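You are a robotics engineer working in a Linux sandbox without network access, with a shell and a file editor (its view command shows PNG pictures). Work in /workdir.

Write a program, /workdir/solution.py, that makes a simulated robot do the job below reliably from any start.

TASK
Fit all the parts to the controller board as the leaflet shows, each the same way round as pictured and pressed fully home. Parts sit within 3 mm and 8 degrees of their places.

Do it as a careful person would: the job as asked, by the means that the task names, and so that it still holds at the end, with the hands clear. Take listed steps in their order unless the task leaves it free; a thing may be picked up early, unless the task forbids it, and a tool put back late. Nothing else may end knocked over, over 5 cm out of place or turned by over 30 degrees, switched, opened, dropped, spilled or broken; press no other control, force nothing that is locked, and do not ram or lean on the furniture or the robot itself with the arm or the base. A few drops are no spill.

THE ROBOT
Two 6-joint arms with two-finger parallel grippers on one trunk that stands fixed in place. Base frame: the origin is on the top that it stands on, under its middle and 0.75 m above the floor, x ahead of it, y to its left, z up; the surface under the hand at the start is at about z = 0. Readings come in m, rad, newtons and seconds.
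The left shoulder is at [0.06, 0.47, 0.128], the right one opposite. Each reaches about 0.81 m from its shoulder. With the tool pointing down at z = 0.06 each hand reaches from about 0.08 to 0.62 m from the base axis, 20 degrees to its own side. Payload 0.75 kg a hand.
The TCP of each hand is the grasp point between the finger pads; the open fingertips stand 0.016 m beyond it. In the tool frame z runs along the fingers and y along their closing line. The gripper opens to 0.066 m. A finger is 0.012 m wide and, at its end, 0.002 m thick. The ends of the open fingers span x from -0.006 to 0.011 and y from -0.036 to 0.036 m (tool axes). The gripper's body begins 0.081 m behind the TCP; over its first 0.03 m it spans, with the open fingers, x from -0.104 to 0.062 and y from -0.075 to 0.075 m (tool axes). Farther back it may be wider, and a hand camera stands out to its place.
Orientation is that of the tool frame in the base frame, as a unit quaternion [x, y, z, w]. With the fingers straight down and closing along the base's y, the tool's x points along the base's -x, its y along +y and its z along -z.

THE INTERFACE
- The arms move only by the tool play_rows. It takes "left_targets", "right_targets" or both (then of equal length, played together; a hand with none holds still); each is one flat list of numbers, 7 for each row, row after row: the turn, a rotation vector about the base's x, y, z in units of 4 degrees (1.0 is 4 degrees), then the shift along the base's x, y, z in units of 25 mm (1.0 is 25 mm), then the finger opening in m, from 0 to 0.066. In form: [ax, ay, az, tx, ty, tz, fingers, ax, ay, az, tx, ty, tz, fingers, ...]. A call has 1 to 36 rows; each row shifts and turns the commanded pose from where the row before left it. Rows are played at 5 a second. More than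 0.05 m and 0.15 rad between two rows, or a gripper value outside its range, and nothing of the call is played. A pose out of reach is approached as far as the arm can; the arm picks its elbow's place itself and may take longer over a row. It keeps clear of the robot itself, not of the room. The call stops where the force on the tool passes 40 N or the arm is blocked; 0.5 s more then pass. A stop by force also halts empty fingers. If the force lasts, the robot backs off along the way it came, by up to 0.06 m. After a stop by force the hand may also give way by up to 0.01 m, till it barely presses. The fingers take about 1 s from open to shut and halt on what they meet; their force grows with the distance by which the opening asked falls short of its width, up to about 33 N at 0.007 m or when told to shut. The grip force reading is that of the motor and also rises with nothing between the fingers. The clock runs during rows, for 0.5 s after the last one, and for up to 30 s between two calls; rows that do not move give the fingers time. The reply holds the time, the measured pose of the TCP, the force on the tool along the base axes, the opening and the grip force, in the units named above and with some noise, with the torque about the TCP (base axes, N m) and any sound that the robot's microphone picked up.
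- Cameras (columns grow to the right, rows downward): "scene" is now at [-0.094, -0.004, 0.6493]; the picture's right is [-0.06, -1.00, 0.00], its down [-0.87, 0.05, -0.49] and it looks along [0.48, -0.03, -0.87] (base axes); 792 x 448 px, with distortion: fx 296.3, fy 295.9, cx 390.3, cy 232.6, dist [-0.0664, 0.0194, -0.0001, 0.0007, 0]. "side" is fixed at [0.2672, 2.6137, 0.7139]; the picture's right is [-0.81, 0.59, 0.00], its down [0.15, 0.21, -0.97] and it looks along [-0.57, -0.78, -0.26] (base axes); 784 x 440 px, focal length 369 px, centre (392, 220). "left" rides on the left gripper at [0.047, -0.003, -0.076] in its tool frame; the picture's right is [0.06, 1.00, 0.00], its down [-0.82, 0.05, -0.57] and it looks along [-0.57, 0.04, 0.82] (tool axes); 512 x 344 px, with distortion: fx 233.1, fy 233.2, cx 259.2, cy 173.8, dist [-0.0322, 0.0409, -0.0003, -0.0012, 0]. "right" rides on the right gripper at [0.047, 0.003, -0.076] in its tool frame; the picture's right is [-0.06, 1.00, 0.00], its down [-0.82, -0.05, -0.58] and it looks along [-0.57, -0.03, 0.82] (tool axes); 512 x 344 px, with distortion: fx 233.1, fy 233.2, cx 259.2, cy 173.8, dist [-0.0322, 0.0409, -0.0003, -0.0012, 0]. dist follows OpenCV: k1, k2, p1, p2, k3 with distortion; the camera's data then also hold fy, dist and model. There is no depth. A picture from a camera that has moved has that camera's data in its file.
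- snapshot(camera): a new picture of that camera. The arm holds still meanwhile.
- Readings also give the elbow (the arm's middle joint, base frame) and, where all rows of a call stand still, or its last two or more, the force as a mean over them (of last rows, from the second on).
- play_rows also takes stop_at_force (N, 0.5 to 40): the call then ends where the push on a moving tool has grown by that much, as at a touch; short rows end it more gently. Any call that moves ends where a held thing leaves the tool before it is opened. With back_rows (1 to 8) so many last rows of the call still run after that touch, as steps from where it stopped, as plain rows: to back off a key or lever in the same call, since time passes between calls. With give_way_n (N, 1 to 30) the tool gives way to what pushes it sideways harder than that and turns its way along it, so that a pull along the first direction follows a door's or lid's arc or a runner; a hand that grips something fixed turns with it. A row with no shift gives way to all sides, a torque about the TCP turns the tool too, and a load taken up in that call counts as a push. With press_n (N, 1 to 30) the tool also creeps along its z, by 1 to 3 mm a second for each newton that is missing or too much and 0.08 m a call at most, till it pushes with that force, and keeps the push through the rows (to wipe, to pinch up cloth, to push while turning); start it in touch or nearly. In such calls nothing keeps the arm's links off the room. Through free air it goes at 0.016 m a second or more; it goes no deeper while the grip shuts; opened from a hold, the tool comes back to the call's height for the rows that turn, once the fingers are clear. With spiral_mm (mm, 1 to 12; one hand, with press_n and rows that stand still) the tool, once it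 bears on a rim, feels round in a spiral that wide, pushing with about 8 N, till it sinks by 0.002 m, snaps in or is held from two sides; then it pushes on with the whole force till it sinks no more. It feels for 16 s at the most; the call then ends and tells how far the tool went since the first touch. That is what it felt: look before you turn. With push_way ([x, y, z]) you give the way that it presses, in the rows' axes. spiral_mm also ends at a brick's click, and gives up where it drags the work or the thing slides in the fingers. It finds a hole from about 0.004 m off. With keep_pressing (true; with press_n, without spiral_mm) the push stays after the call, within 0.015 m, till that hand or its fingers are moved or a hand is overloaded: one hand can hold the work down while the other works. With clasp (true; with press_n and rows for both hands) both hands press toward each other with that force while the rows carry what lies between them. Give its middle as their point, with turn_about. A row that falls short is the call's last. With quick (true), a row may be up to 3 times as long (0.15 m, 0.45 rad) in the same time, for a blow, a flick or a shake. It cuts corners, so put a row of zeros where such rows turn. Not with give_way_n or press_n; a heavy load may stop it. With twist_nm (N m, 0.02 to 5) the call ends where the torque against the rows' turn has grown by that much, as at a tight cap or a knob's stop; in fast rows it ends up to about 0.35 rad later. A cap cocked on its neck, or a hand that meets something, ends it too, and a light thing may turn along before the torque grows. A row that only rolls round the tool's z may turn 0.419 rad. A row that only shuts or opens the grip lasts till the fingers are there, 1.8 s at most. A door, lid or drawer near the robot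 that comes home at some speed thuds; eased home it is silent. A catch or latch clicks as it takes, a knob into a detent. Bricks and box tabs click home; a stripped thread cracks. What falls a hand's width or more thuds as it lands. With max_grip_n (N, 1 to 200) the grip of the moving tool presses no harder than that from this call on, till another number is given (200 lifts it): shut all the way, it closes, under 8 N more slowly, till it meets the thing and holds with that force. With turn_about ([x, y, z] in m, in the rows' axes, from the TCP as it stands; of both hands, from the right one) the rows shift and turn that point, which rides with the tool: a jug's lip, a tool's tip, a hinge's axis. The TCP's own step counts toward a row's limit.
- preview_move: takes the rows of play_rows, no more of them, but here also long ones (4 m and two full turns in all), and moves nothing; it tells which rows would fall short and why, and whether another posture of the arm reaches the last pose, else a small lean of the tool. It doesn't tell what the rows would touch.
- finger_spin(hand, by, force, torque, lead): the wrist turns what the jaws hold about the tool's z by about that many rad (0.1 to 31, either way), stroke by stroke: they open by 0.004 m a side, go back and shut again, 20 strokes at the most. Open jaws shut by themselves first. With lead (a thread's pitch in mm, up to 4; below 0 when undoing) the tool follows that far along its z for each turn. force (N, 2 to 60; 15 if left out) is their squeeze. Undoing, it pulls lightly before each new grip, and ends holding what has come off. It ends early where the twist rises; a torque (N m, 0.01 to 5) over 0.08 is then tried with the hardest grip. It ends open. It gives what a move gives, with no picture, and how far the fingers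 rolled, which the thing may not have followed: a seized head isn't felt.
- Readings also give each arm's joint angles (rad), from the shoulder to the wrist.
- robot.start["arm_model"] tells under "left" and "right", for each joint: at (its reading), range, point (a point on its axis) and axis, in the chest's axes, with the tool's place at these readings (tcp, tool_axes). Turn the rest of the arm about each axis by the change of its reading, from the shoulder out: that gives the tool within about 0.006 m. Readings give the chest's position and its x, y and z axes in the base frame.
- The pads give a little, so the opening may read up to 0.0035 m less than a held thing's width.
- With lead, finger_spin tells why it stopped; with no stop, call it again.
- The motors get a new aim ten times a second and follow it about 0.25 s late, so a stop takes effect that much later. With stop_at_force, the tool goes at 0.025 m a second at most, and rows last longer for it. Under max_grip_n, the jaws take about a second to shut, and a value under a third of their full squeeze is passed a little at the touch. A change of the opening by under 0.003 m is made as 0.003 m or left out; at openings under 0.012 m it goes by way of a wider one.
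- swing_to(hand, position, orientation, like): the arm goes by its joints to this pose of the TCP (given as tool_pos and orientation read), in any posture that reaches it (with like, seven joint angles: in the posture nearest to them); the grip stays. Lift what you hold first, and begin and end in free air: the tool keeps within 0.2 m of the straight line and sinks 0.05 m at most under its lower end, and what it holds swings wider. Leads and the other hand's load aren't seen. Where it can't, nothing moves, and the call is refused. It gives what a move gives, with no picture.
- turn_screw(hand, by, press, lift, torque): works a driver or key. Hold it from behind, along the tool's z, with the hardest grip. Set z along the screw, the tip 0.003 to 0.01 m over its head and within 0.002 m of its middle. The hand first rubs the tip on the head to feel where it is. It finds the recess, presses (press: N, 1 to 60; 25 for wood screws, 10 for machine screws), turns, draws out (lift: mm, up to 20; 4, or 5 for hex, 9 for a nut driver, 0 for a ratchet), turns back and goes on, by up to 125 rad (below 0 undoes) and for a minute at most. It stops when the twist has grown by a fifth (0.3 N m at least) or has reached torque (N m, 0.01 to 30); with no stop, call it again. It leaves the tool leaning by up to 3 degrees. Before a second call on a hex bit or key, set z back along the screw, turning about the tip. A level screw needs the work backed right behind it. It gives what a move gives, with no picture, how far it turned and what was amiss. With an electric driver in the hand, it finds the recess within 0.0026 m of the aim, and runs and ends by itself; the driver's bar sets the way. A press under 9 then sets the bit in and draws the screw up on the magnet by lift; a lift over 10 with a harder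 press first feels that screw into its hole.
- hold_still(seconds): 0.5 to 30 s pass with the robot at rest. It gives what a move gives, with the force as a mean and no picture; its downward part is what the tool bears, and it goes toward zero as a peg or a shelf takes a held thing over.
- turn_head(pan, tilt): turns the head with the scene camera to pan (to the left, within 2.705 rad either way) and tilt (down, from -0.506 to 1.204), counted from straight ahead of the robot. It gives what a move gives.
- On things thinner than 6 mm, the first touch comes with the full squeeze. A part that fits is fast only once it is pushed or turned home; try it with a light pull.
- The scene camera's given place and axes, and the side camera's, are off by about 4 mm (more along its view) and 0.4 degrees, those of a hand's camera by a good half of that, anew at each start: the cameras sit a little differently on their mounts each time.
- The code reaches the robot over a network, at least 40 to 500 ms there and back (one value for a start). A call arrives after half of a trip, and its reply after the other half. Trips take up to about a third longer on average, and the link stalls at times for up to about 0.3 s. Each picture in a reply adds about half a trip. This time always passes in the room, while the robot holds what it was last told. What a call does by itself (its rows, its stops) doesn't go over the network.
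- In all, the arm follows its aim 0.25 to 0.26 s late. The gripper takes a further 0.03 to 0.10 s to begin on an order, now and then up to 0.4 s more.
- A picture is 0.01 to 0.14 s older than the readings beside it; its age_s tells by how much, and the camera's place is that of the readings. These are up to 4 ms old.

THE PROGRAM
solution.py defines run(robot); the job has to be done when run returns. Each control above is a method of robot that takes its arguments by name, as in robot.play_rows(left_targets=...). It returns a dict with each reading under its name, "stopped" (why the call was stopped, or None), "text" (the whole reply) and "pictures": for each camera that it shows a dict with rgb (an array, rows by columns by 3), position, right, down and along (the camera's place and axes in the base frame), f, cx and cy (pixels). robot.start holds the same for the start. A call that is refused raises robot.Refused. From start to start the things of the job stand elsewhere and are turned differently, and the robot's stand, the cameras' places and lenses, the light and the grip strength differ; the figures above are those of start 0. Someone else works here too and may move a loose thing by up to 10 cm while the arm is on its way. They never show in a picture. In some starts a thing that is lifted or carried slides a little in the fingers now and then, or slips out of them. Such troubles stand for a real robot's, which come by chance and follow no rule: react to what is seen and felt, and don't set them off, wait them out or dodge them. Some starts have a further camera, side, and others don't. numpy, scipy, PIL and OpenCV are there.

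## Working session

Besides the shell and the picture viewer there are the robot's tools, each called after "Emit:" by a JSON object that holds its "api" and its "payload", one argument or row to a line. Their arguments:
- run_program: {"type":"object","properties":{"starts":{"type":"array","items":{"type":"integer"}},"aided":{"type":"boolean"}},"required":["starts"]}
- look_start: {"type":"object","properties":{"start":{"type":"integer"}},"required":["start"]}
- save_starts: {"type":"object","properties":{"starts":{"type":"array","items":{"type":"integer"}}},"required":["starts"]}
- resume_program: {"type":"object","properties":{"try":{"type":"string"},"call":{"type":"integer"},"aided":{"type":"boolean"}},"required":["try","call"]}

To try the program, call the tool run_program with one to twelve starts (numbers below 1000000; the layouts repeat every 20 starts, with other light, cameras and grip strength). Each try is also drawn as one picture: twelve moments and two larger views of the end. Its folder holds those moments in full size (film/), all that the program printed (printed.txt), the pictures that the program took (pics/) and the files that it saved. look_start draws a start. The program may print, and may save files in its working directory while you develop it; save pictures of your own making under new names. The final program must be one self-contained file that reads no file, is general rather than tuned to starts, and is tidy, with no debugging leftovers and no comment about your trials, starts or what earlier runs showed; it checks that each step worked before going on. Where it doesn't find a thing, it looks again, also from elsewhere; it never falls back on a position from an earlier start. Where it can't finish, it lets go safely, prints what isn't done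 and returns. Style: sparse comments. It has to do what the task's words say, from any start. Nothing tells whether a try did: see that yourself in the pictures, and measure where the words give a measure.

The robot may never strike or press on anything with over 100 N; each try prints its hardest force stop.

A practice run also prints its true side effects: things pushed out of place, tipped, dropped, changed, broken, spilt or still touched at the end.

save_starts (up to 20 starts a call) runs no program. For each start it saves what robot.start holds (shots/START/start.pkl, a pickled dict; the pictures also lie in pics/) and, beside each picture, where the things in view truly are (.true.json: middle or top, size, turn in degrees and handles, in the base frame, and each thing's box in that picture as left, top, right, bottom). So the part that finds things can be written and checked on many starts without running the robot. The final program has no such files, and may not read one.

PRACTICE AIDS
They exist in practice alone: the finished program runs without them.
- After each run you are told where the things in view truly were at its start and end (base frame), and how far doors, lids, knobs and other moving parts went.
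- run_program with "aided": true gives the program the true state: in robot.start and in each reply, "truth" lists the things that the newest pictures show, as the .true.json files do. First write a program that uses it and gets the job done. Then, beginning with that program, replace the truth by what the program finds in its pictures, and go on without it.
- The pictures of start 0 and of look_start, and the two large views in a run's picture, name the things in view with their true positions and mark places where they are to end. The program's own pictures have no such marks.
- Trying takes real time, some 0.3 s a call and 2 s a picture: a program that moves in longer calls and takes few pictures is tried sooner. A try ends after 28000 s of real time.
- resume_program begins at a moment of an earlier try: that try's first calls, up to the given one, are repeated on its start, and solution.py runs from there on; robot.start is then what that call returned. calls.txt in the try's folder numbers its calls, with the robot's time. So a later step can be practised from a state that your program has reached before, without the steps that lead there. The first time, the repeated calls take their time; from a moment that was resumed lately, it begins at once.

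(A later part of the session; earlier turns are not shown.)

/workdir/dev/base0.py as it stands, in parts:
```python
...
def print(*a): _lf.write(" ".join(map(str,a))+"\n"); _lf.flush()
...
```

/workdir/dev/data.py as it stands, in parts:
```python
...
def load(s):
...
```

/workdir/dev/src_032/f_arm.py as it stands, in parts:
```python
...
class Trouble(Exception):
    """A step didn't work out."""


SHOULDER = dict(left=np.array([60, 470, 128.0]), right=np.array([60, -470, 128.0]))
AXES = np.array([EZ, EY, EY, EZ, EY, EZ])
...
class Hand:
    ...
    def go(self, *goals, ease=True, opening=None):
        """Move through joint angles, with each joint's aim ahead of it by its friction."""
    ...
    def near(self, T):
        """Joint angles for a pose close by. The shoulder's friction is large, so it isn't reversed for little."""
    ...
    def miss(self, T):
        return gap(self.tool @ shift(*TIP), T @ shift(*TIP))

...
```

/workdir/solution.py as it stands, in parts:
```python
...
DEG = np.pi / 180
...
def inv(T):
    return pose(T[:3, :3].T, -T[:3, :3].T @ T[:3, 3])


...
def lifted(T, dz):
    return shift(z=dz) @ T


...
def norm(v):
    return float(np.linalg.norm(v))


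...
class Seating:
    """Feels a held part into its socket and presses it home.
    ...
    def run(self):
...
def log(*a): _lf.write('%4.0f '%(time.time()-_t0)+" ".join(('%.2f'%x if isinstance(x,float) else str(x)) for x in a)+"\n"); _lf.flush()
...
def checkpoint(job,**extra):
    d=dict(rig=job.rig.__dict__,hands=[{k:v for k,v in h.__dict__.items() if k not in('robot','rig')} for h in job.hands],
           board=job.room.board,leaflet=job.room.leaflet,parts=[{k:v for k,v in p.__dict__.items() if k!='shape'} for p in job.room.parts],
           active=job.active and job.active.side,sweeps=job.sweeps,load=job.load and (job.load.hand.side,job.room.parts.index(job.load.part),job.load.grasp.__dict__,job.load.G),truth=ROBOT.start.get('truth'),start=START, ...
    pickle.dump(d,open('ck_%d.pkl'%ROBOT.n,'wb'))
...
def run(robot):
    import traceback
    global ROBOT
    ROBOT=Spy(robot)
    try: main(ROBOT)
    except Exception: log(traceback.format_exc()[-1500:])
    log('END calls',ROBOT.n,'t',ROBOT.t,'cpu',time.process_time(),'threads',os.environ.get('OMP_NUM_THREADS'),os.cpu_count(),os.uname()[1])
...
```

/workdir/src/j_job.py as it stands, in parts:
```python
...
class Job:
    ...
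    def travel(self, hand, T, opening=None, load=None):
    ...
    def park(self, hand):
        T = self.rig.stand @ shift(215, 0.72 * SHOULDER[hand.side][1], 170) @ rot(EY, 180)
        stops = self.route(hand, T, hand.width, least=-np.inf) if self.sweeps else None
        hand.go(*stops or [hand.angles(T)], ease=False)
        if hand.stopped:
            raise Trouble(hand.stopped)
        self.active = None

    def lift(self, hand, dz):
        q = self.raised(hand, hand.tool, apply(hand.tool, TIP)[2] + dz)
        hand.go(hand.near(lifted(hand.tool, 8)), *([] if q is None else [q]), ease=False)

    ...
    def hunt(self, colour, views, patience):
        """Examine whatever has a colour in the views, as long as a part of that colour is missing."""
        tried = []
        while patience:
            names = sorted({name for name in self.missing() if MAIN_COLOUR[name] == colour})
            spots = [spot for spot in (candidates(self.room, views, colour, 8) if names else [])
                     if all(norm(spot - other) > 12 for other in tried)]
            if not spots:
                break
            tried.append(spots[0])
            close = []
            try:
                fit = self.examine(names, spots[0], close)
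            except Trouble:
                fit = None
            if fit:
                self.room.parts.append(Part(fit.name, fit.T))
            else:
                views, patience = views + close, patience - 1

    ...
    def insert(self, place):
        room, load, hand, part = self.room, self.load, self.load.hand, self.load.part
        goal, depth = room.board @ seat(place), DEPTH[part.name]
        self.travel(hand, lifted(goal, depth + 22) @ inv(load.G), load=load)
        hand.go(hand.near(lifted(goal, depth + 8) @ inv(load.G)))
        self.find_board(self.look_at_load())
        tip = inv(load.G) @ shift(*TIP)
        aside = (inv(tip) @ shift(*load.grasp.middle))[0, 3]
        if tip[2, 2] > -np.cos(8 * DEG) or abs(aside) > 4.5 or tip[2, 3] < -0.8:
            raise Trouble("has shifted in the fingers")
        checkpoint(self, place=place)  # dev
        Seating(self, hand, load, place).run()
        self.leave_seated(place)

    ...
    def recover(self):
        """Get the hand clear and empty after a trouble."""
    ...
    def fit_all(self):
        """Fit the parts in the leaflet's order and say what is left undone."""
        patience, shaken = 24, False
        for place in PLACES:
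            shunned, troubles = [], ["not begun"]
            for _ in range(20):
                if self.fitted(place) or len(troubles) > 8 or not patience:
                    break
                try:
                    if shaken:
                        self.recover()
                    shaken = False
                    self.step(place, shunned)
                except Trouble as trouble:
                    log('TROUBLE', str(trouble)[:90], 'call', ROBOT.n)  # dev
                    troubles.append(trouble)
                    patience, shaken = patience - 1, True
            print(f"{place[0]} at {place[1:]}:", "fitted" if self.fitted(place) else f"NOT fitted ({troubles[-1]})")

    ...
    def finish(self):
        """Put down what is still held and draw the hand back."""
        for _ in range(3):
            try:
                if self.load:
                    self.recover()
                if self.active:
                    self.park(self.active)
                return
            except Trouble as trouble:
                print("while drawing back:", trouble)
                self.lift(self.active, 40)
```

```bash
cd /workdir; grep -n -B14 -A14 "was refused" runs/039_start57/log.txt | cut -c1-220; sed -n 745,753p runs/039_start57/calls.txt | cut -c1-400
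```

```text
325-3096   in hand 0.46  0.46 [-0.   0.   0.1 -0.6  0.  -0.2] | err [-0.7 -0.1  0.1] yaw 0/0 tilt 0/0
326-3104     peck [-0.   2.4] -> [-0.3  2.5  4.7] F 3
327-3113     peck [-0.   2.4] -> [ 0.8  2.8 -0.1] F 10
328-3115     touch 0.58 was [0.7 2.7 0. ] now [0.7 2.6 0. ] | err [-0.3 -0.3  0.1] yaw 0/0 tilt 0/0 board [ 0.2 -0.2 -0. ]
329-3125     peck [0. 0.] -> [ 0.5  0.  -1. ] F 8
330-3128       press 10 [ 0.1 -0.2 -1.6] [ 2. -2. 12.]
331-3133       press 14 [ 0.1 -0.1 -3.6] [ 4. -3. 15.]
332-3137       call 730 play_rows  heard: snap
333-3137       press 18 [ 0.3 -0.3 -7.8] [-1.  0. 18.]
334-3148   DONE power True 0.71 [-0.  -0.9 -0.4 -0.  -0.   0.8] | err [-0.1  0.   0.7] yaw 0/0 tilt 0/1
335-3148 PLAN ('knob', 72.1, -42.1) [ -92.  -114.    11.3] face 5 cost 0.17 left (1, -1, 0, 10, 0) None call 734
336-3164   seen 0.66 kit 0.51 moved [ 0.5 -0.7 -0.2] | err [ 0.4 -0.6  0.1] yaw 0/-175 tilt 27/24
337-3173   gripped 16.10 of 17.00 miss [-0.3  0.1 -0.1 -1.1 -0.9 -2.2]
338-3199   in hand 0.32 SLID 0.53 [-1.2 -6.9 -0.1 -1.4  0.1 -0.7] | err [-0.5 -0.2 -0.1] yaw 0/-177 tilt 7/6
339:3200 TROUBLE the move was refused: row 2 steps farther than a row can; nothing moved call 749
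340-3203   in hand 0.56  0.56 [-0.1 -0.  -0.   0.   0.  -0. ] | err [-0.9  0.3  0.5] yaw 1/-176 tilt 7/6
341-3210   in hand 0.68  0.68 [-0.1  0.3 -0.  -0.1  0.1  0. ] | err [-0.7  0.  -0.3] yaw -90/93 tilt 1/2
342-3221   put 0.76 True moved [-0.1  0.  -0.1  0.2 -0.8 -0.1] | err [-0.7 -0.2 -0.1] yaw -90/93 tilt 0/0
343-3221 PLAN ('knob', 72.1, -42.1) [-138.7 -152.3    7.9] face 5 cost 0.13 left (1, -1, 0, 10, 0) None call 759
344-3224   seen 0.78 kit 0.62 moved [ 0. -0. -0.] | err [-0.7 -0.2 -0.1] yaw -90/93 tilt 1/0
345-3230   gripped 16.00 of 17.00 miss [ 0.3 -0.  -0.1  0.1  0.1 -0.4]
346-3241   in hand 0.59  0.59 [-0.  -0.1  0.  -0.3  0.1 -0.4] | err [-0.9  0.1 -0.1] yaw 0/-177 tilt 0/1
347-3246     peck [-0.   2.4] -> [-1.   2.3  2. ] F -0
348-3253     peck [-0.   2.4] -> [-0.9  2.7  0.4] F 7
349-3254     touch 0.55 was [-0.8  2.5  0.2] now [-1.   2.5  0. ] | err [-1.1 -0.3 -0.2] yaw -0/-177 tilt 0/1 board [ 0.  -0.3  0.1]
350-3261     peck [0. 0.] -> [0.6 0.5 0.1] F 3
351-3266     peck [-0.1 -0.1] -> [ 0.5 -0.5 -0.2] F 1
352-3273     peck [-0.3  0. ] -> [-0.8 -0.1 -2.6] F 0
353-3277       press 10 [-0.9 -0.  -8.7] [4. 0. 9.]
745 1767.5 s play_rows
746 1775.7 s play_rows
747 1781.8 s play_rows
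748 1783.6 s play_rows
749 1783.7 s snapshot
750 1785.8 s play_rows
751 1786.0 s snapshot
752 1790.6 s play_rows
753 1790.8 s snapshot
```

```bash
cd /workdir; sed -n '/call 288/,/call 600/p' runs/039_start42/log.txt | grep -vE "peck|press" | cut -c1-200 | sed -n 25,110p
```

```text
1456   DONE relay True 0.64 [-0.3  1.1 -0.1  0.4 -0.1 -0.2] | err [-1.2  0.4  0.3] yaw -0/0 tilt 0/1
1460 PLAN ('relay', 66, 0) [-138.3   11.4   14.3] face 3 cost 2.26 left (0, 1, -90, 10, 0) [-236.1 -158.8    7.7] call 369
1473   seen 0.67 kit 0.56 moved [-0.3  0.1  0.1] | err [-0.6  0.6  0.4] yaw 114/114 tilt 89/90
1473   label 0.00 0.00
1482   gripped 18.90 of 19.90 miss [ 0.1 -0.2 -0.1  0.2  0.2 -0.1]
1492   in hand 0.38  0.38 [ 0.   0.1 -0.2 -0.3  0.   0.7] | err [-0.9  0.2  0.2] yaw -150/-150 tilt 90/90
1504   put 0.55 True moved [ 0.   0.   0.1  0.5 -0.3 -0. ] | err [-0.3 -0.1 -0.3] yaw -150/-150 tilt 90/90
1508 PLAN ('relay', 66, 0) [-239.3 -151.2    7.7] face 3 cost 1.24 left (0, -1, -42, 10, 0) [   5.  -152.     8.1] call 386
1521   seen 0.71 kit 0.58 moved [ 0.1 -0.6 -0.4] | err [-0.2 -0.7 -0.7] yaw -150/-150 tilt 90/90
1521   label 0.90 0.26
1526   gripped 18.90 of 19.90 miss [-0.1 -0.2  0.5 -0.7  0.4 -0.3]
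1542   in hand 0.59  0.59 [-0.   0.5  0.   0.4 -0.   0.9] | err [-1.1 -0.2  3.7] yaw 59/59 tilt 1/1
1556   put 0.54 True moved [ 0.   0.   0.  -0.4 -0.4  0.3] | err [-1.3 -0.5  0.3] yaw 60/60 tilt 0/0
1556 PLAN ('relay', 66, 0) [   6.7 -152.6   16.3] face 5 cost 0.00 right (0, -1, 0, 10, 0) None call 402
1566   seen 0.56 kit 0.64 moved [ 0.3  0.2 -0.2] | err [-1.  -0.3  0.1] yaw 60/60 tilt 0/0
1566   label 0.91 0.22
1572   gripped 18.90 of 19.90 miss [-0.   0.2 -0.3 -0.1  1.   0.2]
1586   in hand 0.54  0.54 [ 0.  -0.2 -0.2 -0.4 -0.   0.9] | err [-0.4 -0.2  1.6] yaw 0/0 tilt 0/1
1602     touch 0.65 was [-2.   1.1  0.8] now [-1.9  1.3 -0. ] | err [-0.1  0.4  0.4] yaw -0/0 tilt 0/1 board [-0.1 -0.1  0.1]
1622       call 419 play_rows  heard: snap
1632   DONE relay True 0.49 [0.7 0.4 0.2 0.  0.2 0.2] | err [-0.1  0.2  0.3] yaw -0/0 tilt 0/0
1641 PLAN ('red fuse', -5, 0) [-308.2  -13.8    2.3] face 3 cost 2.30 left (0, 1, -90, 10, 0) [ -72.5 -153.5    2.4] call 423
1653   seen 0.53 kit 0.53 moved [-0.2  0.3  0.1] | err [-0.4  0.5  0.4] yaw 38/38 tilt 90/90
1653   label 0.00 0.00
1662   gripped 0.00 of 19.00 miss [-0.2 -0.1  0.2 -1.2  0.3 -0.8]
1662 TROUBLE was missed by the fingers call 430
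1686   examine ['red fuse'] [-308.4  -13.6    2.4] 2 red fuse q 0.62 share 0.70 face 3 | err [-0.7 -0.   0.4] yaw 38/38 tilt 90/90
1693 PLAN ('red fuse', -5, 0) [-308.7  -14.1    2.4] face 3 cost 2.35 left (0, -1, -90, 10, 0) [ -72.6 -153.5    2.4] call 437
1705   seen 0.64 kit 0.62 moved [-0.2 -0.1  0. ] | err [-0.9 -0.1  0.4] yaw 38/38 tilt 90/90
1705   label 0.00 0.00
1714   gripped 0.00 of 19.00 miss [-0.  -0.2  0.1 -0.4 -1.3 -0.3]
1714 TROUBLE was missed by the fingers call 442
1738   examine ['red fuse'] [-308.9  -14.2    2.4] 2 red fuse q 0.64 share 0.73 face 3 | err [-0.7  0.5 -0. ] yaw 39/39 tilt 90/90
1743 PLAN ('red fuse', -5, 0) [-305.7  -11.6    2. ] face 3 cost 2.36 left (0, -1, -114, 10, 0) [   2.4 -153.5    2.4] call 448
1762   seen 0.45 kit 0.61 moved [ 0.1 -0.4  0.1] | err [-0.7  0.1  0.1] yaw 39/39 tilt 90/90
1762   label 0.00 0.00
1786   gripped 17.70 of 19.00 miss [ 0.2 -0.1  0.2  0.   1.9 -0.3]
1815   in hand 0.42  0.42 [-0.   0.   0.1  0.4  0.   0.2] | err [ 0.3 -0.   2.6] yaw 120/120 tilt 91/92
1835   put 0.54 True moved [-0.   0.   0.1 -0.1  0.1  0.2] | err [-0.1 -0.2  0.6] yaw 120/120 tilt 90/90
1841 PLAN ('red fuse', -5, 0) [   6.9 -151.3    2.6] face 3 cost 1.29 right (0, -1, -42, 10, 0) [171.    9.2  15.8] call 468
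1872   seen 0.74 kit 0.52 moved [ 0.7  0.2 -0.1] | err [0.6 0.1 0.5] yaw 120/120 tilt 89/90
1872   label 0.90 0.51
1891   gripped 17.70 of 19.00 miss [ 0.1  0.2  0.2 -0.1  0.1  0.9]
1909   in hand 0.55  0.55 [-0.  -0.   0.1  0.1  0.  -0. ] | err [0.1 0.6 0.5] yaw -179/-180 tilt 1/1
1928   put 0.47 True moved [0.  0.  0.6 0.2 3.  0.1] | err [-0.3  1.9  0.5] yaw -180/-180 tilt 0/10
1943   examine ['red fuse'] [169.5   8.8  15.4] 2 red fuse q 0.44 share 0.68 face 5 | err [-0.3  0.9 -0.1] yaw 0/-180 tilt 7/10
1943 PLAN ('red fuse', -5, 0) [169.7  10.8  14.9] face 5 cost 0.01 right (1, 1, 0, 10, 0) None call 491
1954   seen 0.51 kit 0.53 moved [ 0.1 -0.  -0. ] | err [-0.2  0.9 -0.1] yaw -180/-180 tilt 7/10
1954   label 0.90 0.59
1967   gripped 3.70 of 4.00 miss [-0.2 -0.2 -0.   0.  -0.3 -1.5]
1973   pull [ 2.  -2.   5.5] [-0.5  0.4 -8. ] [-1.2  1.6 -0.9]
2000   in hand 0.47  0.47 [ 0.  -0.   0.1  0.6  0.2  0.1] | err [-0.3  0.9  0.6] yaw -0/0 tilt 1/1
2025     touch 0.49 was [-0.9  0.4 -0.3] now [-0.9  0.4  0. ] | err [0.  0.7 0.9] yaw -0/0 tilt 0/2 board [ 0.  -0.   0.2]
2071       call 510 play_rows  heard: snap
2084   DONE red fuse True 0.51 [-0.4 -0.1 -0.2  0.2  0.1  1. ] | err [-1.   0.3  0.3] yaw 0/0 tilt 0/1
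2087 PLAN ('blue fuse', 30, 0) [-276.6   81.1    8.1] face 3 cost 2.29 left (0, 1, -90, 10, 0) [ -72.7 -153.5    2.4] call 514
2102   seen 0.54 kit 0.57 moved [ 0.1 -0.2 -0.1] | err [-0.4  0.1 -0. ] yaw -161/-162 tilt 90/90
2102   label 0.00 0.00
2120   gripped 17.70 of 19.00 miss [ 0.3  0.  -0.2  0.6  2.4  1.4]
2130       call 526 play_rows STOP stopped in row 11 (left hand): the held thing left the tool; the commanded pose is now the measured one
2130 TROUBLE stopped in row 11 (left hand): the held thing left the tool; the commanded pose is now the call 526
2149   examine ['blue fuse'] [-278.    77.5   35.7] 2 blue fuse q 0.03 share -0.50 face 4 | err [-123.5  133.1    0.4] yaw -31/-179 tilt 180/90
2169   examine ['blue fuse'] [-108.   33.   13.] 2 blue fuse q 0.05 share -0.12 face 0 | err [-92.9  23.3 -11.1] yaw -35/0 tilt 90/0
2197   examine ['blue fuse'] [-153.  -45.   13.] 2 blue fuse q 0.38 share 0.72 face 0 | err [-1.   0.4 -0.7] yaw 2/-179 tilt 89/90
2197 TROUBLE has gone call 539
2213 PLAN ('blue fuse', 30, 0) [-154.   -44.7   14.3] face 0 cost 3.61 left (2, 1, 138, 10, 0) [ -72.7 -153.5    2.4] call 541
2228   seen 0.38 kit 0.53 moved [ 0.1 -0.3  0.1] | err [-0.9  0.1 -0.6] yaw 2/-179 tilt 89/90
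2229   label 0.00 0.00
2239   gripped 21.90 of 18.90 miss [-0.1 -0.1 -0.1 -0.1 -0.1 -0.1]
2239 TROUBLE was missed by the fingers call 547
2262   examine ['blue fuse'] [-153.9  -45.    14.4] 2 blue fuse q 0.52 share 0.57 face 0 | err [-0.6  0.2  0.1] yaw 0/-180 tilt 90/90
2267 PLAN ('blue fuse', 30, 0) [-153.6  -44.9   15.1] face 0 cost 3.62 left (2, 1, 132, 10, 0) [ -72.7 -153.5    2.4] call 553
2286   seen 0.39 kit 0.53 moved [0.1 0.  0.1] | err [-0.5  0.3  0.2] yaw 1/-180 tilt 90/90
2286   label 0.00 0.00
2297   gripped 21.90 of 18.90 miss [-0.   0.1  0.1 -0.7 -0.1 -0.2]
2297 TROUBLE was missed by the fingers call 559
2322   examine ['blue fuse'] [-153.5  -44.8   15.2] 2 blue fuse q 0.54 share 0.58 face 0 | err [-0.6  0.3  0. ] yaw 1/-180 tilt 89/90
2326 PLAN ('blue fuse', 30, 0) [-153.6  -44.8   15. ] face 0 cost 3.66 left (2, 1, 160, 10, 0) [ -72.7 -153.5    2.4] call 565
2346   seen 0.37 kit 0.53 moved [ 0.1 -0.   0.1] | err [-0.5  0.2  0.1] yaw 1/-180 tilt 90/90
2346   label 0.00 0.00
2356   gripped 21.60 of 18.90 miss [-0.2 -0.2  0.5 -0.4 -0.1 -1. ]
2362   pull [ 0.7 -0.   6.6] [ 0.8  0.3 -6.1] [17.5  0.2 -0.7]
2376   in hand 0.50  0.50 [ 0.  -0.2  0.3 -0.6 -0.  -0.6] | err [-0.1  0.3  0.3] yaw -60/119 tilt 90/89
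2396   put 0.52 True moved [-0.  -0.  -0.5  1.   0.2  0.1] | err [-0.6  0.3  0.5] yaw -60/120 tilt 90/90
2403 PLAN ('blue fuse', 30, 0) [ -67.6 -151.8    2.5] face 2 cost 1.28 right (0, 1, 42, 10, 0) [171.    9.2  15.8] call 582
2428   seen 0.70 kit 0.70 moved [ 0.3 -0.1 -0. ] | err [-0.3  0.2  0.4] yaw -60/120 tilt 90/90
```

```bash
cd /workdir; ls shots | head -30; ls shots/0 shots/0/* | head -20; python3 - <<'E'
import json,glob
f=sorted(glob.glob('shots/0/**/*.true.json',recursive=True)); print(f)
for g in f[:4]:
    d=json.load(open(g))
    d=d if isinstance(d,list) else d.get('things',d)
    for t in d:
        if 'leaflet' in str(t.get('name','')): print(g,t)
E
```

```text
0
1
10
11
12
13
14
15
16
17
18
19
2
3
4
5
6
7
8
9
shots/0/start.pkl

shots/0:
pics
start.pkl

shots/0/pics:
000_left.json
000_left.png
000_left.true.json
000_right.json
000_right.png
000_right.true.json
000_scene.json
000_scene.png
000_scene.true.json
000_side.json
000_side.png
000_side.true.json
['shots/0/pics/000_left.true.json', 'shots/0/pics/000_right.true.json', 'shots/0/pics/000_scene.true.json', 'shots/0/pics/000_side.true.json']
shots/0/pics/000_left.true.json {'name': 'controller leaflet', 'centre': [0.579, -0.153, 0.133], 'size': [0.42, 0.193, 0.265], 'yaw': -99.0, 'tilt': 0, 'foot_top_z': [0.0, 0.265], 'box': [-20, 178, 202, 362]}
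shots/0/pics/000_right.true.json {'name': 'controller leaflet', 'centre': [0.579, -0.153, 0.133], 'size': [0.42, 0.193, 0.265], 'yaw': -99.0, 'tilt': 0, 'foot_top_z': [0.0, 0.265], 'box': [114, 128, 480, 354]}
shots/0/pics/000_scene.true.json {'name': 'controller leaflet', 'centre': [0.579, -0.153, 0.133], 'size': [0.42, 0.193, 0.265], 'yaw': -99.0, 'tilt': 0, 'foot_top_z': [0.0, 0.265], 'box': [351, 37, 521, 171]}
shots/0/pics/000_side.true.json {'name': 'controller leaflet', 'centre': [0.579, -0.153, 0.133], 'size': [0.42, 0.193, 0.265], 'yaw': -99.0, 'tilt': 0, 'foot_top_z': [0.0, 0.265], 'box': [37, 196, 102, 260]}
```

```bash
cd /workdir; python3 - <<'E'
import json,cv2,numpy as np,glob,os
# rectify the leaflet from the start scene picture of each layout
out=[]
for s in range(20):
    best=None
    for cam in ('scene',):
        im=cv2.imread(f'shots/{s}/pics/000_{cam}.png'); c=json.load(open(f'shots/{s}/pics/000_{cam}.json'))
        d=json.load(open(f'shots/{s}/pics/000_{cam}.true.json')); d=d if isinstance(d,list) else d.get('things',d)
        t=[t for t in d if 'leaflet' in t['name']]
        if not t: continue
        l,tp,r,b=t[0]['box']; l=max(l,0); tp=max(tp,0)
        best=cv2.resize(im[tp:b,l:r],(380,290),interpolation=cv2.INTER_CUBIC)
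    if best is None: best=np.zeros((290,380,3),np.uint8)
    cv2.putText(best,str(s),(5,20),0,.7,(0,0,255),2); out.append(best)
cv2.imwrite('v/a.png',np.vstack([np.hstack(out[i:i+5]) for i in range(0,20,5)]))
E
```

```text
(no output)
```

View /workdir/v/a.png

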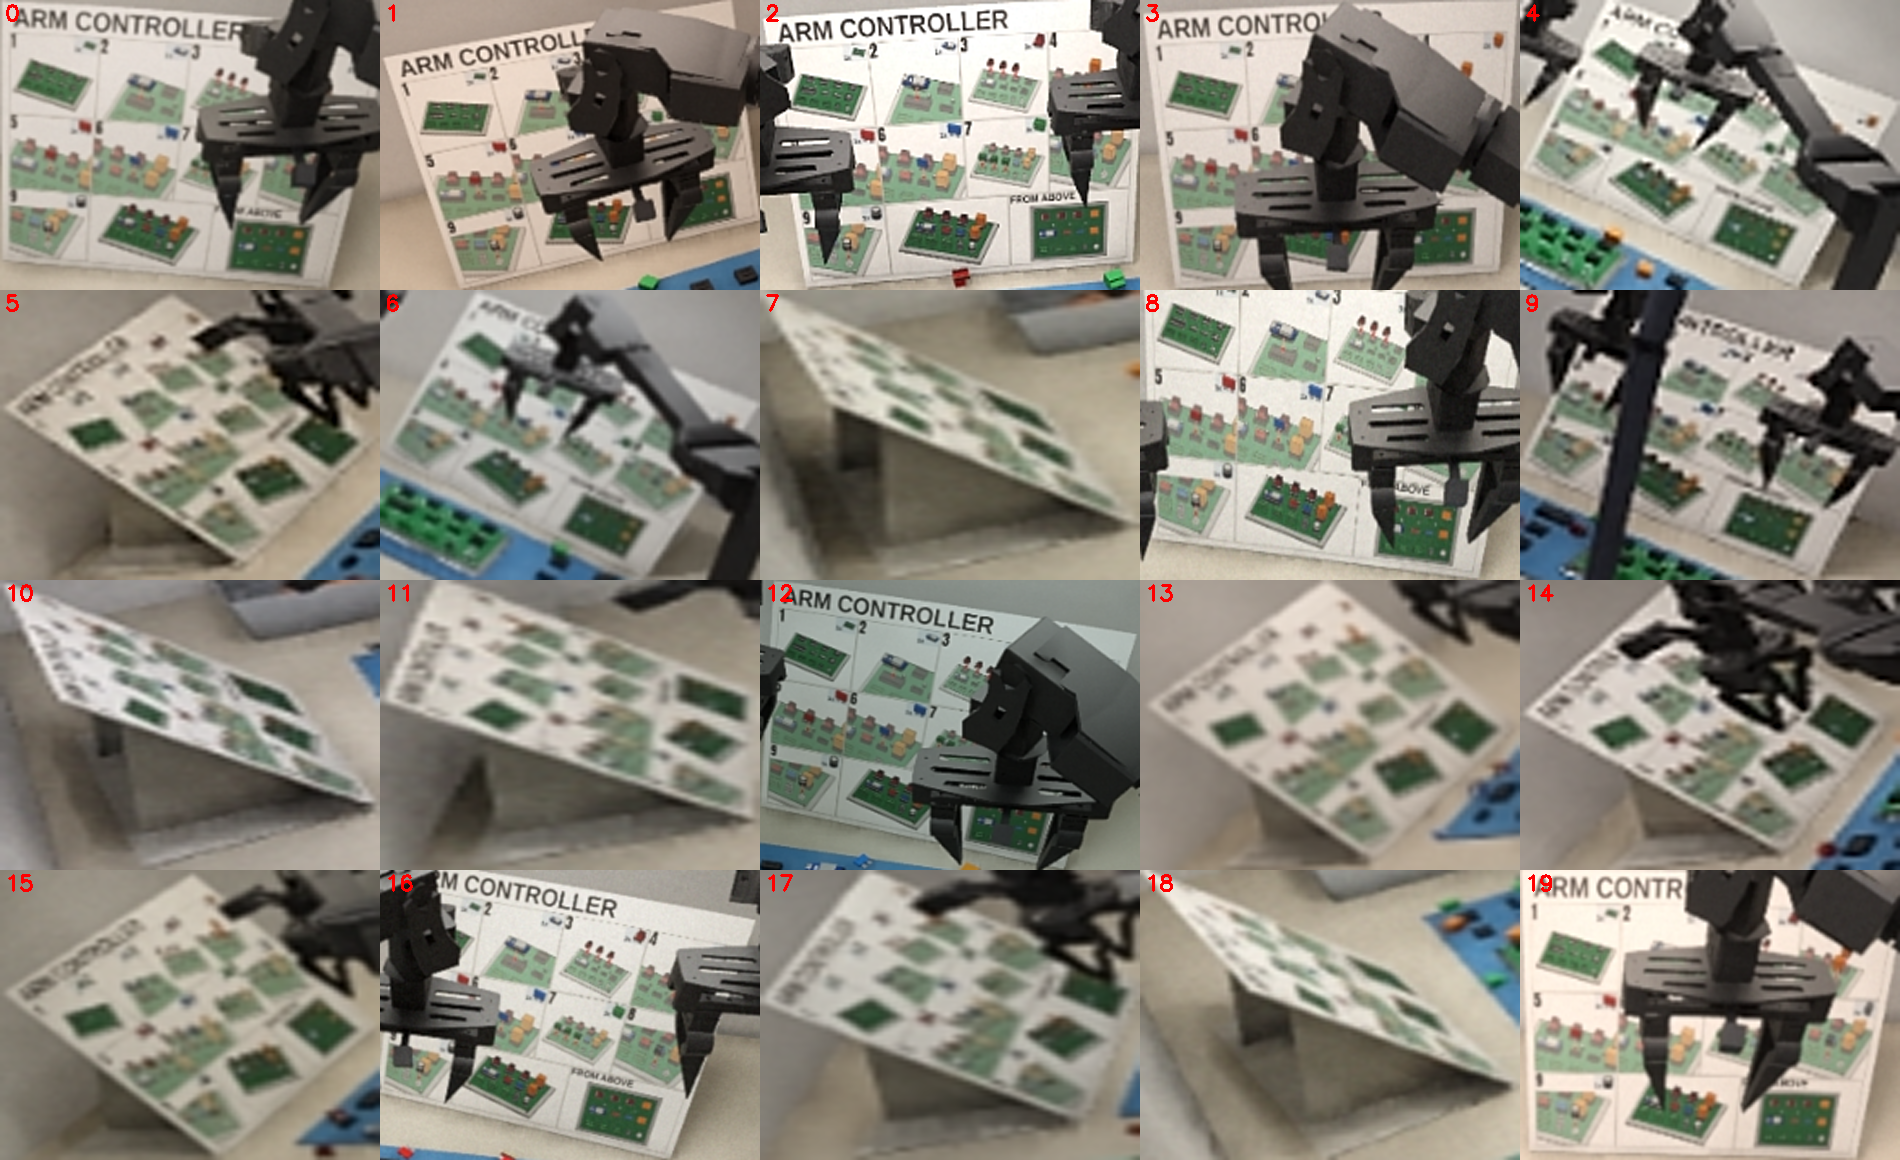

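```bash
cd /workdir; cp -r src dev/src_039; python3 - <<'E'
p='src/j_job.py'; s=open(p).read()
old='''        self.travel(hand, lifted(goal, depth + 22) @ inv(load.G), load=load)
        hand.go(hand.near(lifted(goal, depth + 8) @ inv(load.G)))
'''
new='''        above = lifted(goal, depth + 8)
        self.travel(hand, lifted(above, 14) @ inv(load.G), load=load)
        hand.go(hand.near(above @ inv(load.G)))
'''
assert old in s; s=s.replace(old,new)
old='''        checkpoint(self, place=place)  # dev
        Seating('''
new='''        if norm(hand.miss(above @ inv(load.G))[:3]) > 3 * DEG:
            hand.go(hand.near(above @ inv(load.G)))
        checkpoint(self, place=place)  # dev
        Seating('''
assert old in s; s=s.replace(old,new)
old='''                if self.load:
                    self.recover()
                if self.active:
                    self.park(self.active)
                return
            except Trouble as trouble:
                print("while drawing back:", trouble)
                self.lift(self.active, 40)
'''
new='''                self.recover()
                if self.active:
                    self.park(self.active)
                return
            except SETBACKS as trouble:
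                print("while drawing back:", trouble)
'''
assert old in s; s=s.replace(old,new)
old='''        except Trouble:
            part.known = False
            part.troubles += 1'''
assert old in s; s=s.replace(old,old.replace('except Trouble','except SETBACKS'))
old='''                except Trouble as trouble:
                    log('TROUBLE\''''
assert old in s; s=s.replace(old,old.replace('except Trouble','except SETBACKS'))
open(p,'w').write(s)
p='src/f_arm.py'; s=open(p).read()
old='''    """A step didn't work out."""


'''
new=old+'''SETBACKS = (Trouble, ValueError, IndexError)  # a picture that shows next to nothing may also break a fit
'''
assert old in s; s=s.replace(old,new); open(p,'w').write(s)
E
cat > dev/final.py <<'E'
import glob,re
head='''"""Fits the parts of the arm controller kit to its board, in the leaflet's order and as it pictures them.

The hand cameras place the kit and the loose parts by matching the edges of simple models, which also
corrects the arms' readings. A part that lies badly is put down and taken anew till it is held upright.
Then it is felt into its socket, pressed till it snaps, and checked in a picture.
"""
'''
tail='''def run(robot):
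    job = Job(robot)
    job.fit_all()
    job.finish()
'''
parts=[''.join(l for l in open(f) if not l.rstrip().endswith('# dev')).strip('\n')+'\n' for f in sorted(glob.glob('/workdir/src/*.py'))]
open('/workdir/solution.py','w').write(head+'\n\n'.join(parts+[tail]))
E
python3 dev/final.py; python3 -m py_compile solution.py && wc solution.py
grep -nE "\blog\(|show\(|tag\(|checkpoint|vs_truth|S6|ROBOT|truth|open\(|pickle|# dev" solution.py | grep -v "np.log("
python3 -m pyflakes solution.py 2>&1 | head; awk 'length>130' solution.py | wc -l;  awk 'length>120' solution.py | wc -l; grep -n "#" solution.py | grep -v -- "-----"
```

```text
 1898 12444 93697 solution.py
python3.13: No module named pyflakes
1
19
152:# Everything is reckoned in the board's frame: x to the right, y away from the robot, z up
153:# from the table. A part's own frame has its origin where it meets the top of its socket.
156:SOCKETS = dict(  # colour, length, width, height, openings (y, length, width)
163:PLACES = [  # in the leaflet's order
545:SETBACKS = (Trouble, ValueError, IndexError)  # a picture that shows next to nothing may also break a fit
578:# The finger on the tool's +y side, with y counted from half the opening.
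969:HOLDS = {  # for a grip along the part's x and along its y: its middle and its width
1053:    if "fuse" in name:  # it can't stand by itself, but it can in a terminal's empty holder
1112:    if part.name == "terminal" and 0.2 < fit.quality < 0.6:  # its poles are alike, so the fit may be one pole off
1140:TONE = np.array([[1, 1, 1], [1.5, 0, -1.5], [-1, 2, -1]], np.float32).T / 3  # brightness and two hues
1249:    if best.quality < 0.42 and best.share > 0.12:  # it may lean on something
1277:LABELS = {  # the letters on a part's top, their places and size, and how their ink differs from the ground
1437:SURVEY = [  # fingertips, yaw and lean for the right hand; the left one mirrors them
1687:        if not grasp.holds(hand.width):  # the fingers have passed over it, or met what it stands in
1819:            for spot in free_spots(self.room, obstacles):  # failing all else, just as it hangs
```

```bash
cd /workdir; cat > dev/lint.py <<'E'
import ast,builtins,symtable,collections,re
src=open('/workdir/solution.py').read(); top=symtable.symtable(src,'s','exec')
defined={s.get_name() for s in top.get_symbols() if s.is_assigned() or s.is_imported() or s.is_namespace()}
def walk(t):
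    for s in t.get_symbols():
        if s.is_global() and s.is_referenced() and s.get_name() not in defined and not hasattr(builtins,s.get_name()): print('undefined',s.get_name(),'in',t.get_name())
        if t.get_type()=='function' and s.is_local() and not s.is_referenced() and not s.get_name().startswith('_') and not any(s.get_name() in [x.get_name() for x in c.get_symbols()] for c in t.get_children()): print('unused',s.get_name(),'in',t.get_name())
    for c in t.get_children(): walk(c)
walk(top)
words=collections.Counter(re.findall(r'\w+',src))
for n in ast.walk(ast.parse(src)):
    if isinstance(n,ast.FunctionDef) and words[n.name]<2: print('unused def',n.name)
    if isinstance(n,ast.Attribute) and isinstance(n.ctx,ast.Store) and len(re.findall(r'\.'+n.attr+r'\b',src))<2: print('unused attr',n.attr,n.lineno)
for d in defined:
    if words[d]<2: print('unused global',d)
E
python3 dev/lint.py; awk 'length>120{print FNR": "length}' solution.py; grep -n "\.fit\b" solution.py
```

```text
unused a in kit_solids
unused b in kit_solids
unused inside in board_solids
unused y in headers
unused pins in headers
unused .0 in genexpr
unused .0 in genexpr
unused most in __init__
unused rides in __init__
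unused now in __init__
unused .0 in genexpr
unused points in both_fingers
unused opening in both_fingers
unused side in between
unused a in between
unused b in between
unused .0 in genexpr
unused sag in play
unused start in lean_on
unused spacing in block
unused .0 in genexpr
unused but in __init__
unused room in free_spots
unused rises in __init__
unused grasp in lambda
unused T in efforts
unused only in efforts
unused axes in all_ways
unused room_savers in all_ways
unused .0 in genexpr
unused .0 in genexpr
unused but in __init__
unused .0 in genexpr
unused .0 in genexpr
unused around in clear_views
unused half in identify
unused .0 in genexpr
unused .0 in genexpr
unused .0 in genexpr
unused .0 in genexpr
unused .0 in genexpr
unused robot in __init__
unused .0 in genexpr
unused .0 in genexpr
unused .0 in genexpr
unused .0 in genexpr
unused .0 in genexpr
unused .0 in genexpr
unused part in press_home
unused .0 in genexpr
unused .0 in genexpr
unused .0 in genexpr
unused attr force 729
unused attr tangent 381
unused attr squeeze 728
unused attr fit 861
224: 121
785: 121
787: 121
838: 122
840: 128
1067: 121
1132: 131
1142: 124
1156: 124
1214: 122
1253: 125
1477: 122
1490: 121
1583: 126
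1674: 126
1721: 127
1818: 125
1822: 123
1824: 126
861:        view.T, view.fit = self.tool @ self.mount, fit
```

```bash
cd /workdir; grep -nE "\.(index|owner|body|tangent|information|count|handled|troubles|level|merit|share|sweeps|drawback|least_height)\b" solution.py | cut -c1-150; awk 'length>120{print FNR": "$0}' solution.py
```

```text
115:        self.owner = self.spots[:, 0].astype(int)
116:        self.points = self.mid[self.owner] + self.half[self.owner] * self.spots[:, 1:4]
139:        P, T, owner = [self.points], [self.tangents], [self.owner]
343:        self.depth, self.body, self.solid, self.face, self.material, self.up = (
374:            own = (h.body == body[k, None]) & (h.solid == owner[k, None])
379:        self.count = len(k)
380:        self.P, self.normal, self.body, self.index = P[k], normal[k], body[k], index[k]
381:        self.tangent, self.owner = tangent[k], owner[k]
382:        if not self.count:
398:        kind = ((hits.body + 1) * len(PALETTE) + hits.material) * 6 + hits.face
464:                edges = [(E, apply(inv(T), E.P)) for E in edges if E.count > 3]
477:                self.information = J.T @ (J * w[:, None]) / (0.25 * reach) ** 2
478:                d = np.linalg.solve(self.information + prior, J.T @ (w * miss) / (0.25 * reach) ** 2 + prior @ off)
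481:        self.T, self.count = T, len(miss)
502:        if edges.count > 20:
859:            self.rig.learn(self.side, self.q, fit.T, fit.information)
890:        self.known, self.handled, self.troubles, self.higher = True, False, 0, 0
908:        return 2 + self.parts.index(part)
995:        self.least_height = 0.3 if "fuse" in name else 2.0
997:        self.drawback = 0.07 * (10 - slack) + 0.12 * rise + 0.6 * (axis == 2)
1008:        return lifted(tool, max(0, (room.floor(tips) + self.least_height - tips[:, 2]).max()))
1066:            return np.array([effort(hand, grasp.at(T, room), grasp.opening, obstacles) + grasp.drawback
1080:        first = efforts(part.T, ways) + [1.5 * shunned.count((hand.side, grasp.key)) for hand, grasp in ways]
1134:            lying.level = True
1136:    fit.level = False
1156:        plain = view.shows(grid) & (hits.body >= 0) & (hits.material < 2) & (np.abs(P[:, :2] + (0, 40)) < (390, 165)).all(1)
1174:        known = (h.body < len(bodies)) & (np.abs(view.ground(self.uv, 0)[..., 0]) < 405)
1200:        return sum(cv2.matchTemplate(self.gain(m), ((h.material == m) & (h.body == 0)).astype(np.float32), cv2.TM_CCORR)
1206:        covered = (h.depth < self.hits.depth + 2) & (h.body == 0) & self.shown
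1244:        fit.name, fit.share, fit.merit = name, gain / (area + 20), gain * (0.3 + fit.quality)
1245:        fit.convincing = fit.quality > 0.3 and fit.share > 0.3
1248:    best = max((rated(*start) for start in starts), key=lambda fit: fit.merit)
1249:    if best.quality < 0.42 and best.share > 0.12:  # it may lean on something
1255:                best = fit if fit.merit > 1.05 * best.merit else best
1265:    seen = view.shows(uv) & (Hits(view, room.bodies(), uv).body == room.number(part))
1465:        self.active, self.load, self.sweeps = None, None, 0
1525:        stops = self.route(hand, T, hand.width, least=-np.inf) if self.sweeps else None
1547:        if edges and edges.count > 40:
1558:        views, vary = [], (0, 1, -1)[self.sweeps % 3]
1562:            for (x, y, z), yaw, lean in SURVEY + NEAR_SURVEY * (self.sweeps > 0):
1564:                stops = self.route(hand, T, 66, least=0.5) if self.sweeps else [hand.angles(T)]
1570:        self.sweeps += 1
1601:            if fit.share < 0.1:
1690:        self.load, part.handled, part.higher = Load(hand, part, grasp), True, 0
1751:        if fit.quality > 0.42 and fit.level and not in_holder:
1834:        part = min(loose, key=lambda p: 400 * p.troubles - 1000 * p.handled + norm(p.middle[:2] - place[1:]))
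1857:            part.troubles += 1
224:     return ([box(colour, 0, 0, poles * 5.08 + 0.8, 13.5, 0, 13.95), box(colour, 0, 0, poles * 5.08 - 1.2, 5.2, -7.45, 0)]
785:             ahead = np.where(np.abs(goal - q) > 0.0005 + 0.2 * width, np.sign(goal - q) * width, lag.clip(-width, width))
787:             aims += [(q + leg[0] + lag + ahead) / 2] * bool(np.abs(ahead - lag).max() > 0.004) + [a + ahead for a in leg]
838:         steps = [(self.q, self.q[1] - width[1]), (self.q, top - width[1]), (back, top - width[1]), (back, top - width[1]),
840:         steps += [(rest, q[1] + width[1] + down * d) for d in (-4, -1, beyond / 3, 0.7 * beyond, beyond, beyond) if d <= beyond]
1067:                              if only(grasp) and T[2, :3] @ grasp.tool[:3, 2] < -0.5 else np.inf for hand, grasp in ways])
1132:         lying = fit_part(room, part, views, flat, stiffness(np.array([0.2, 0.2, 5]), np.array([3, 3, 0.3])), (4, 3, 2, 2), but=but)
1142: LOW, HIGH = (pick(0.8 * NOMINAL, 1.15 * NOMINAL) + np.float32(s * 0.015) for pick, s in ((np.minimum, -1), (np.maximum, 1)))
1156:         plain = view.shows(grid) & (hits.body >= 0) & (hits.material < 2) & (np.abs(P[:, :2] + (0, 40)) < (390, 165)).all(1)
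1214:     size = [view.shows(view.project(around)).mean() ** 3 * unit(view.T[:3, 3] - spot)[2] / norm(view.T[:3, 3] - spot) ** 2
1253:                 fit = rated(name, shift(*middle) @ rot(rot(EZ, heading(T[:3, np.abs(T[2, :3]).argmin()]))[:3, :3] @ axis, 17)
1477:             q = hand.angles(pose(turn(straighten * plumb) @ T[:3, :3], tip + rise * (EZ + share * inward)) @ shift(*-TIP))
1490:             return min((obstacles.leeway(hand.pose_at(q), opening, hand.side, q, corners, spare) for q in qs), default=1)
1583:                     cost = sum(0.8 * max(0, a) ** 2 + 0.1 * a * a for a in alike) if side is None else -3 * unit(sight) @ side
1674:         fit = fit_part(room, part, [view], part.T, stiffness(np.array([0.7, 0.7, 2]), np.array([2, 2, 0.3])), (6, 4, 3, 2, 2))
1721:             return fit_part(self.room, load.part, [view], tip @ rot(EY, swing) @ inv(tip) @ tool @ load.G, prior, reaches, tip)
1818:             stops = [(0.4 * (face_down(T) != UPRIGHT), T) for T in stopovers(self.room, obstacles, load.part.name, range(6))]
1822:             costs = [worse + effort(hand, lifted(T, 2) @ inv(load.G), load.grasp.opening, obstacles) for worse, T in stops]
1824:             self.put_down(next((T for T in best if self.route(hand, lifted(T, 25) @ inv(load.G), hand.width, load)), best[0]))
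```

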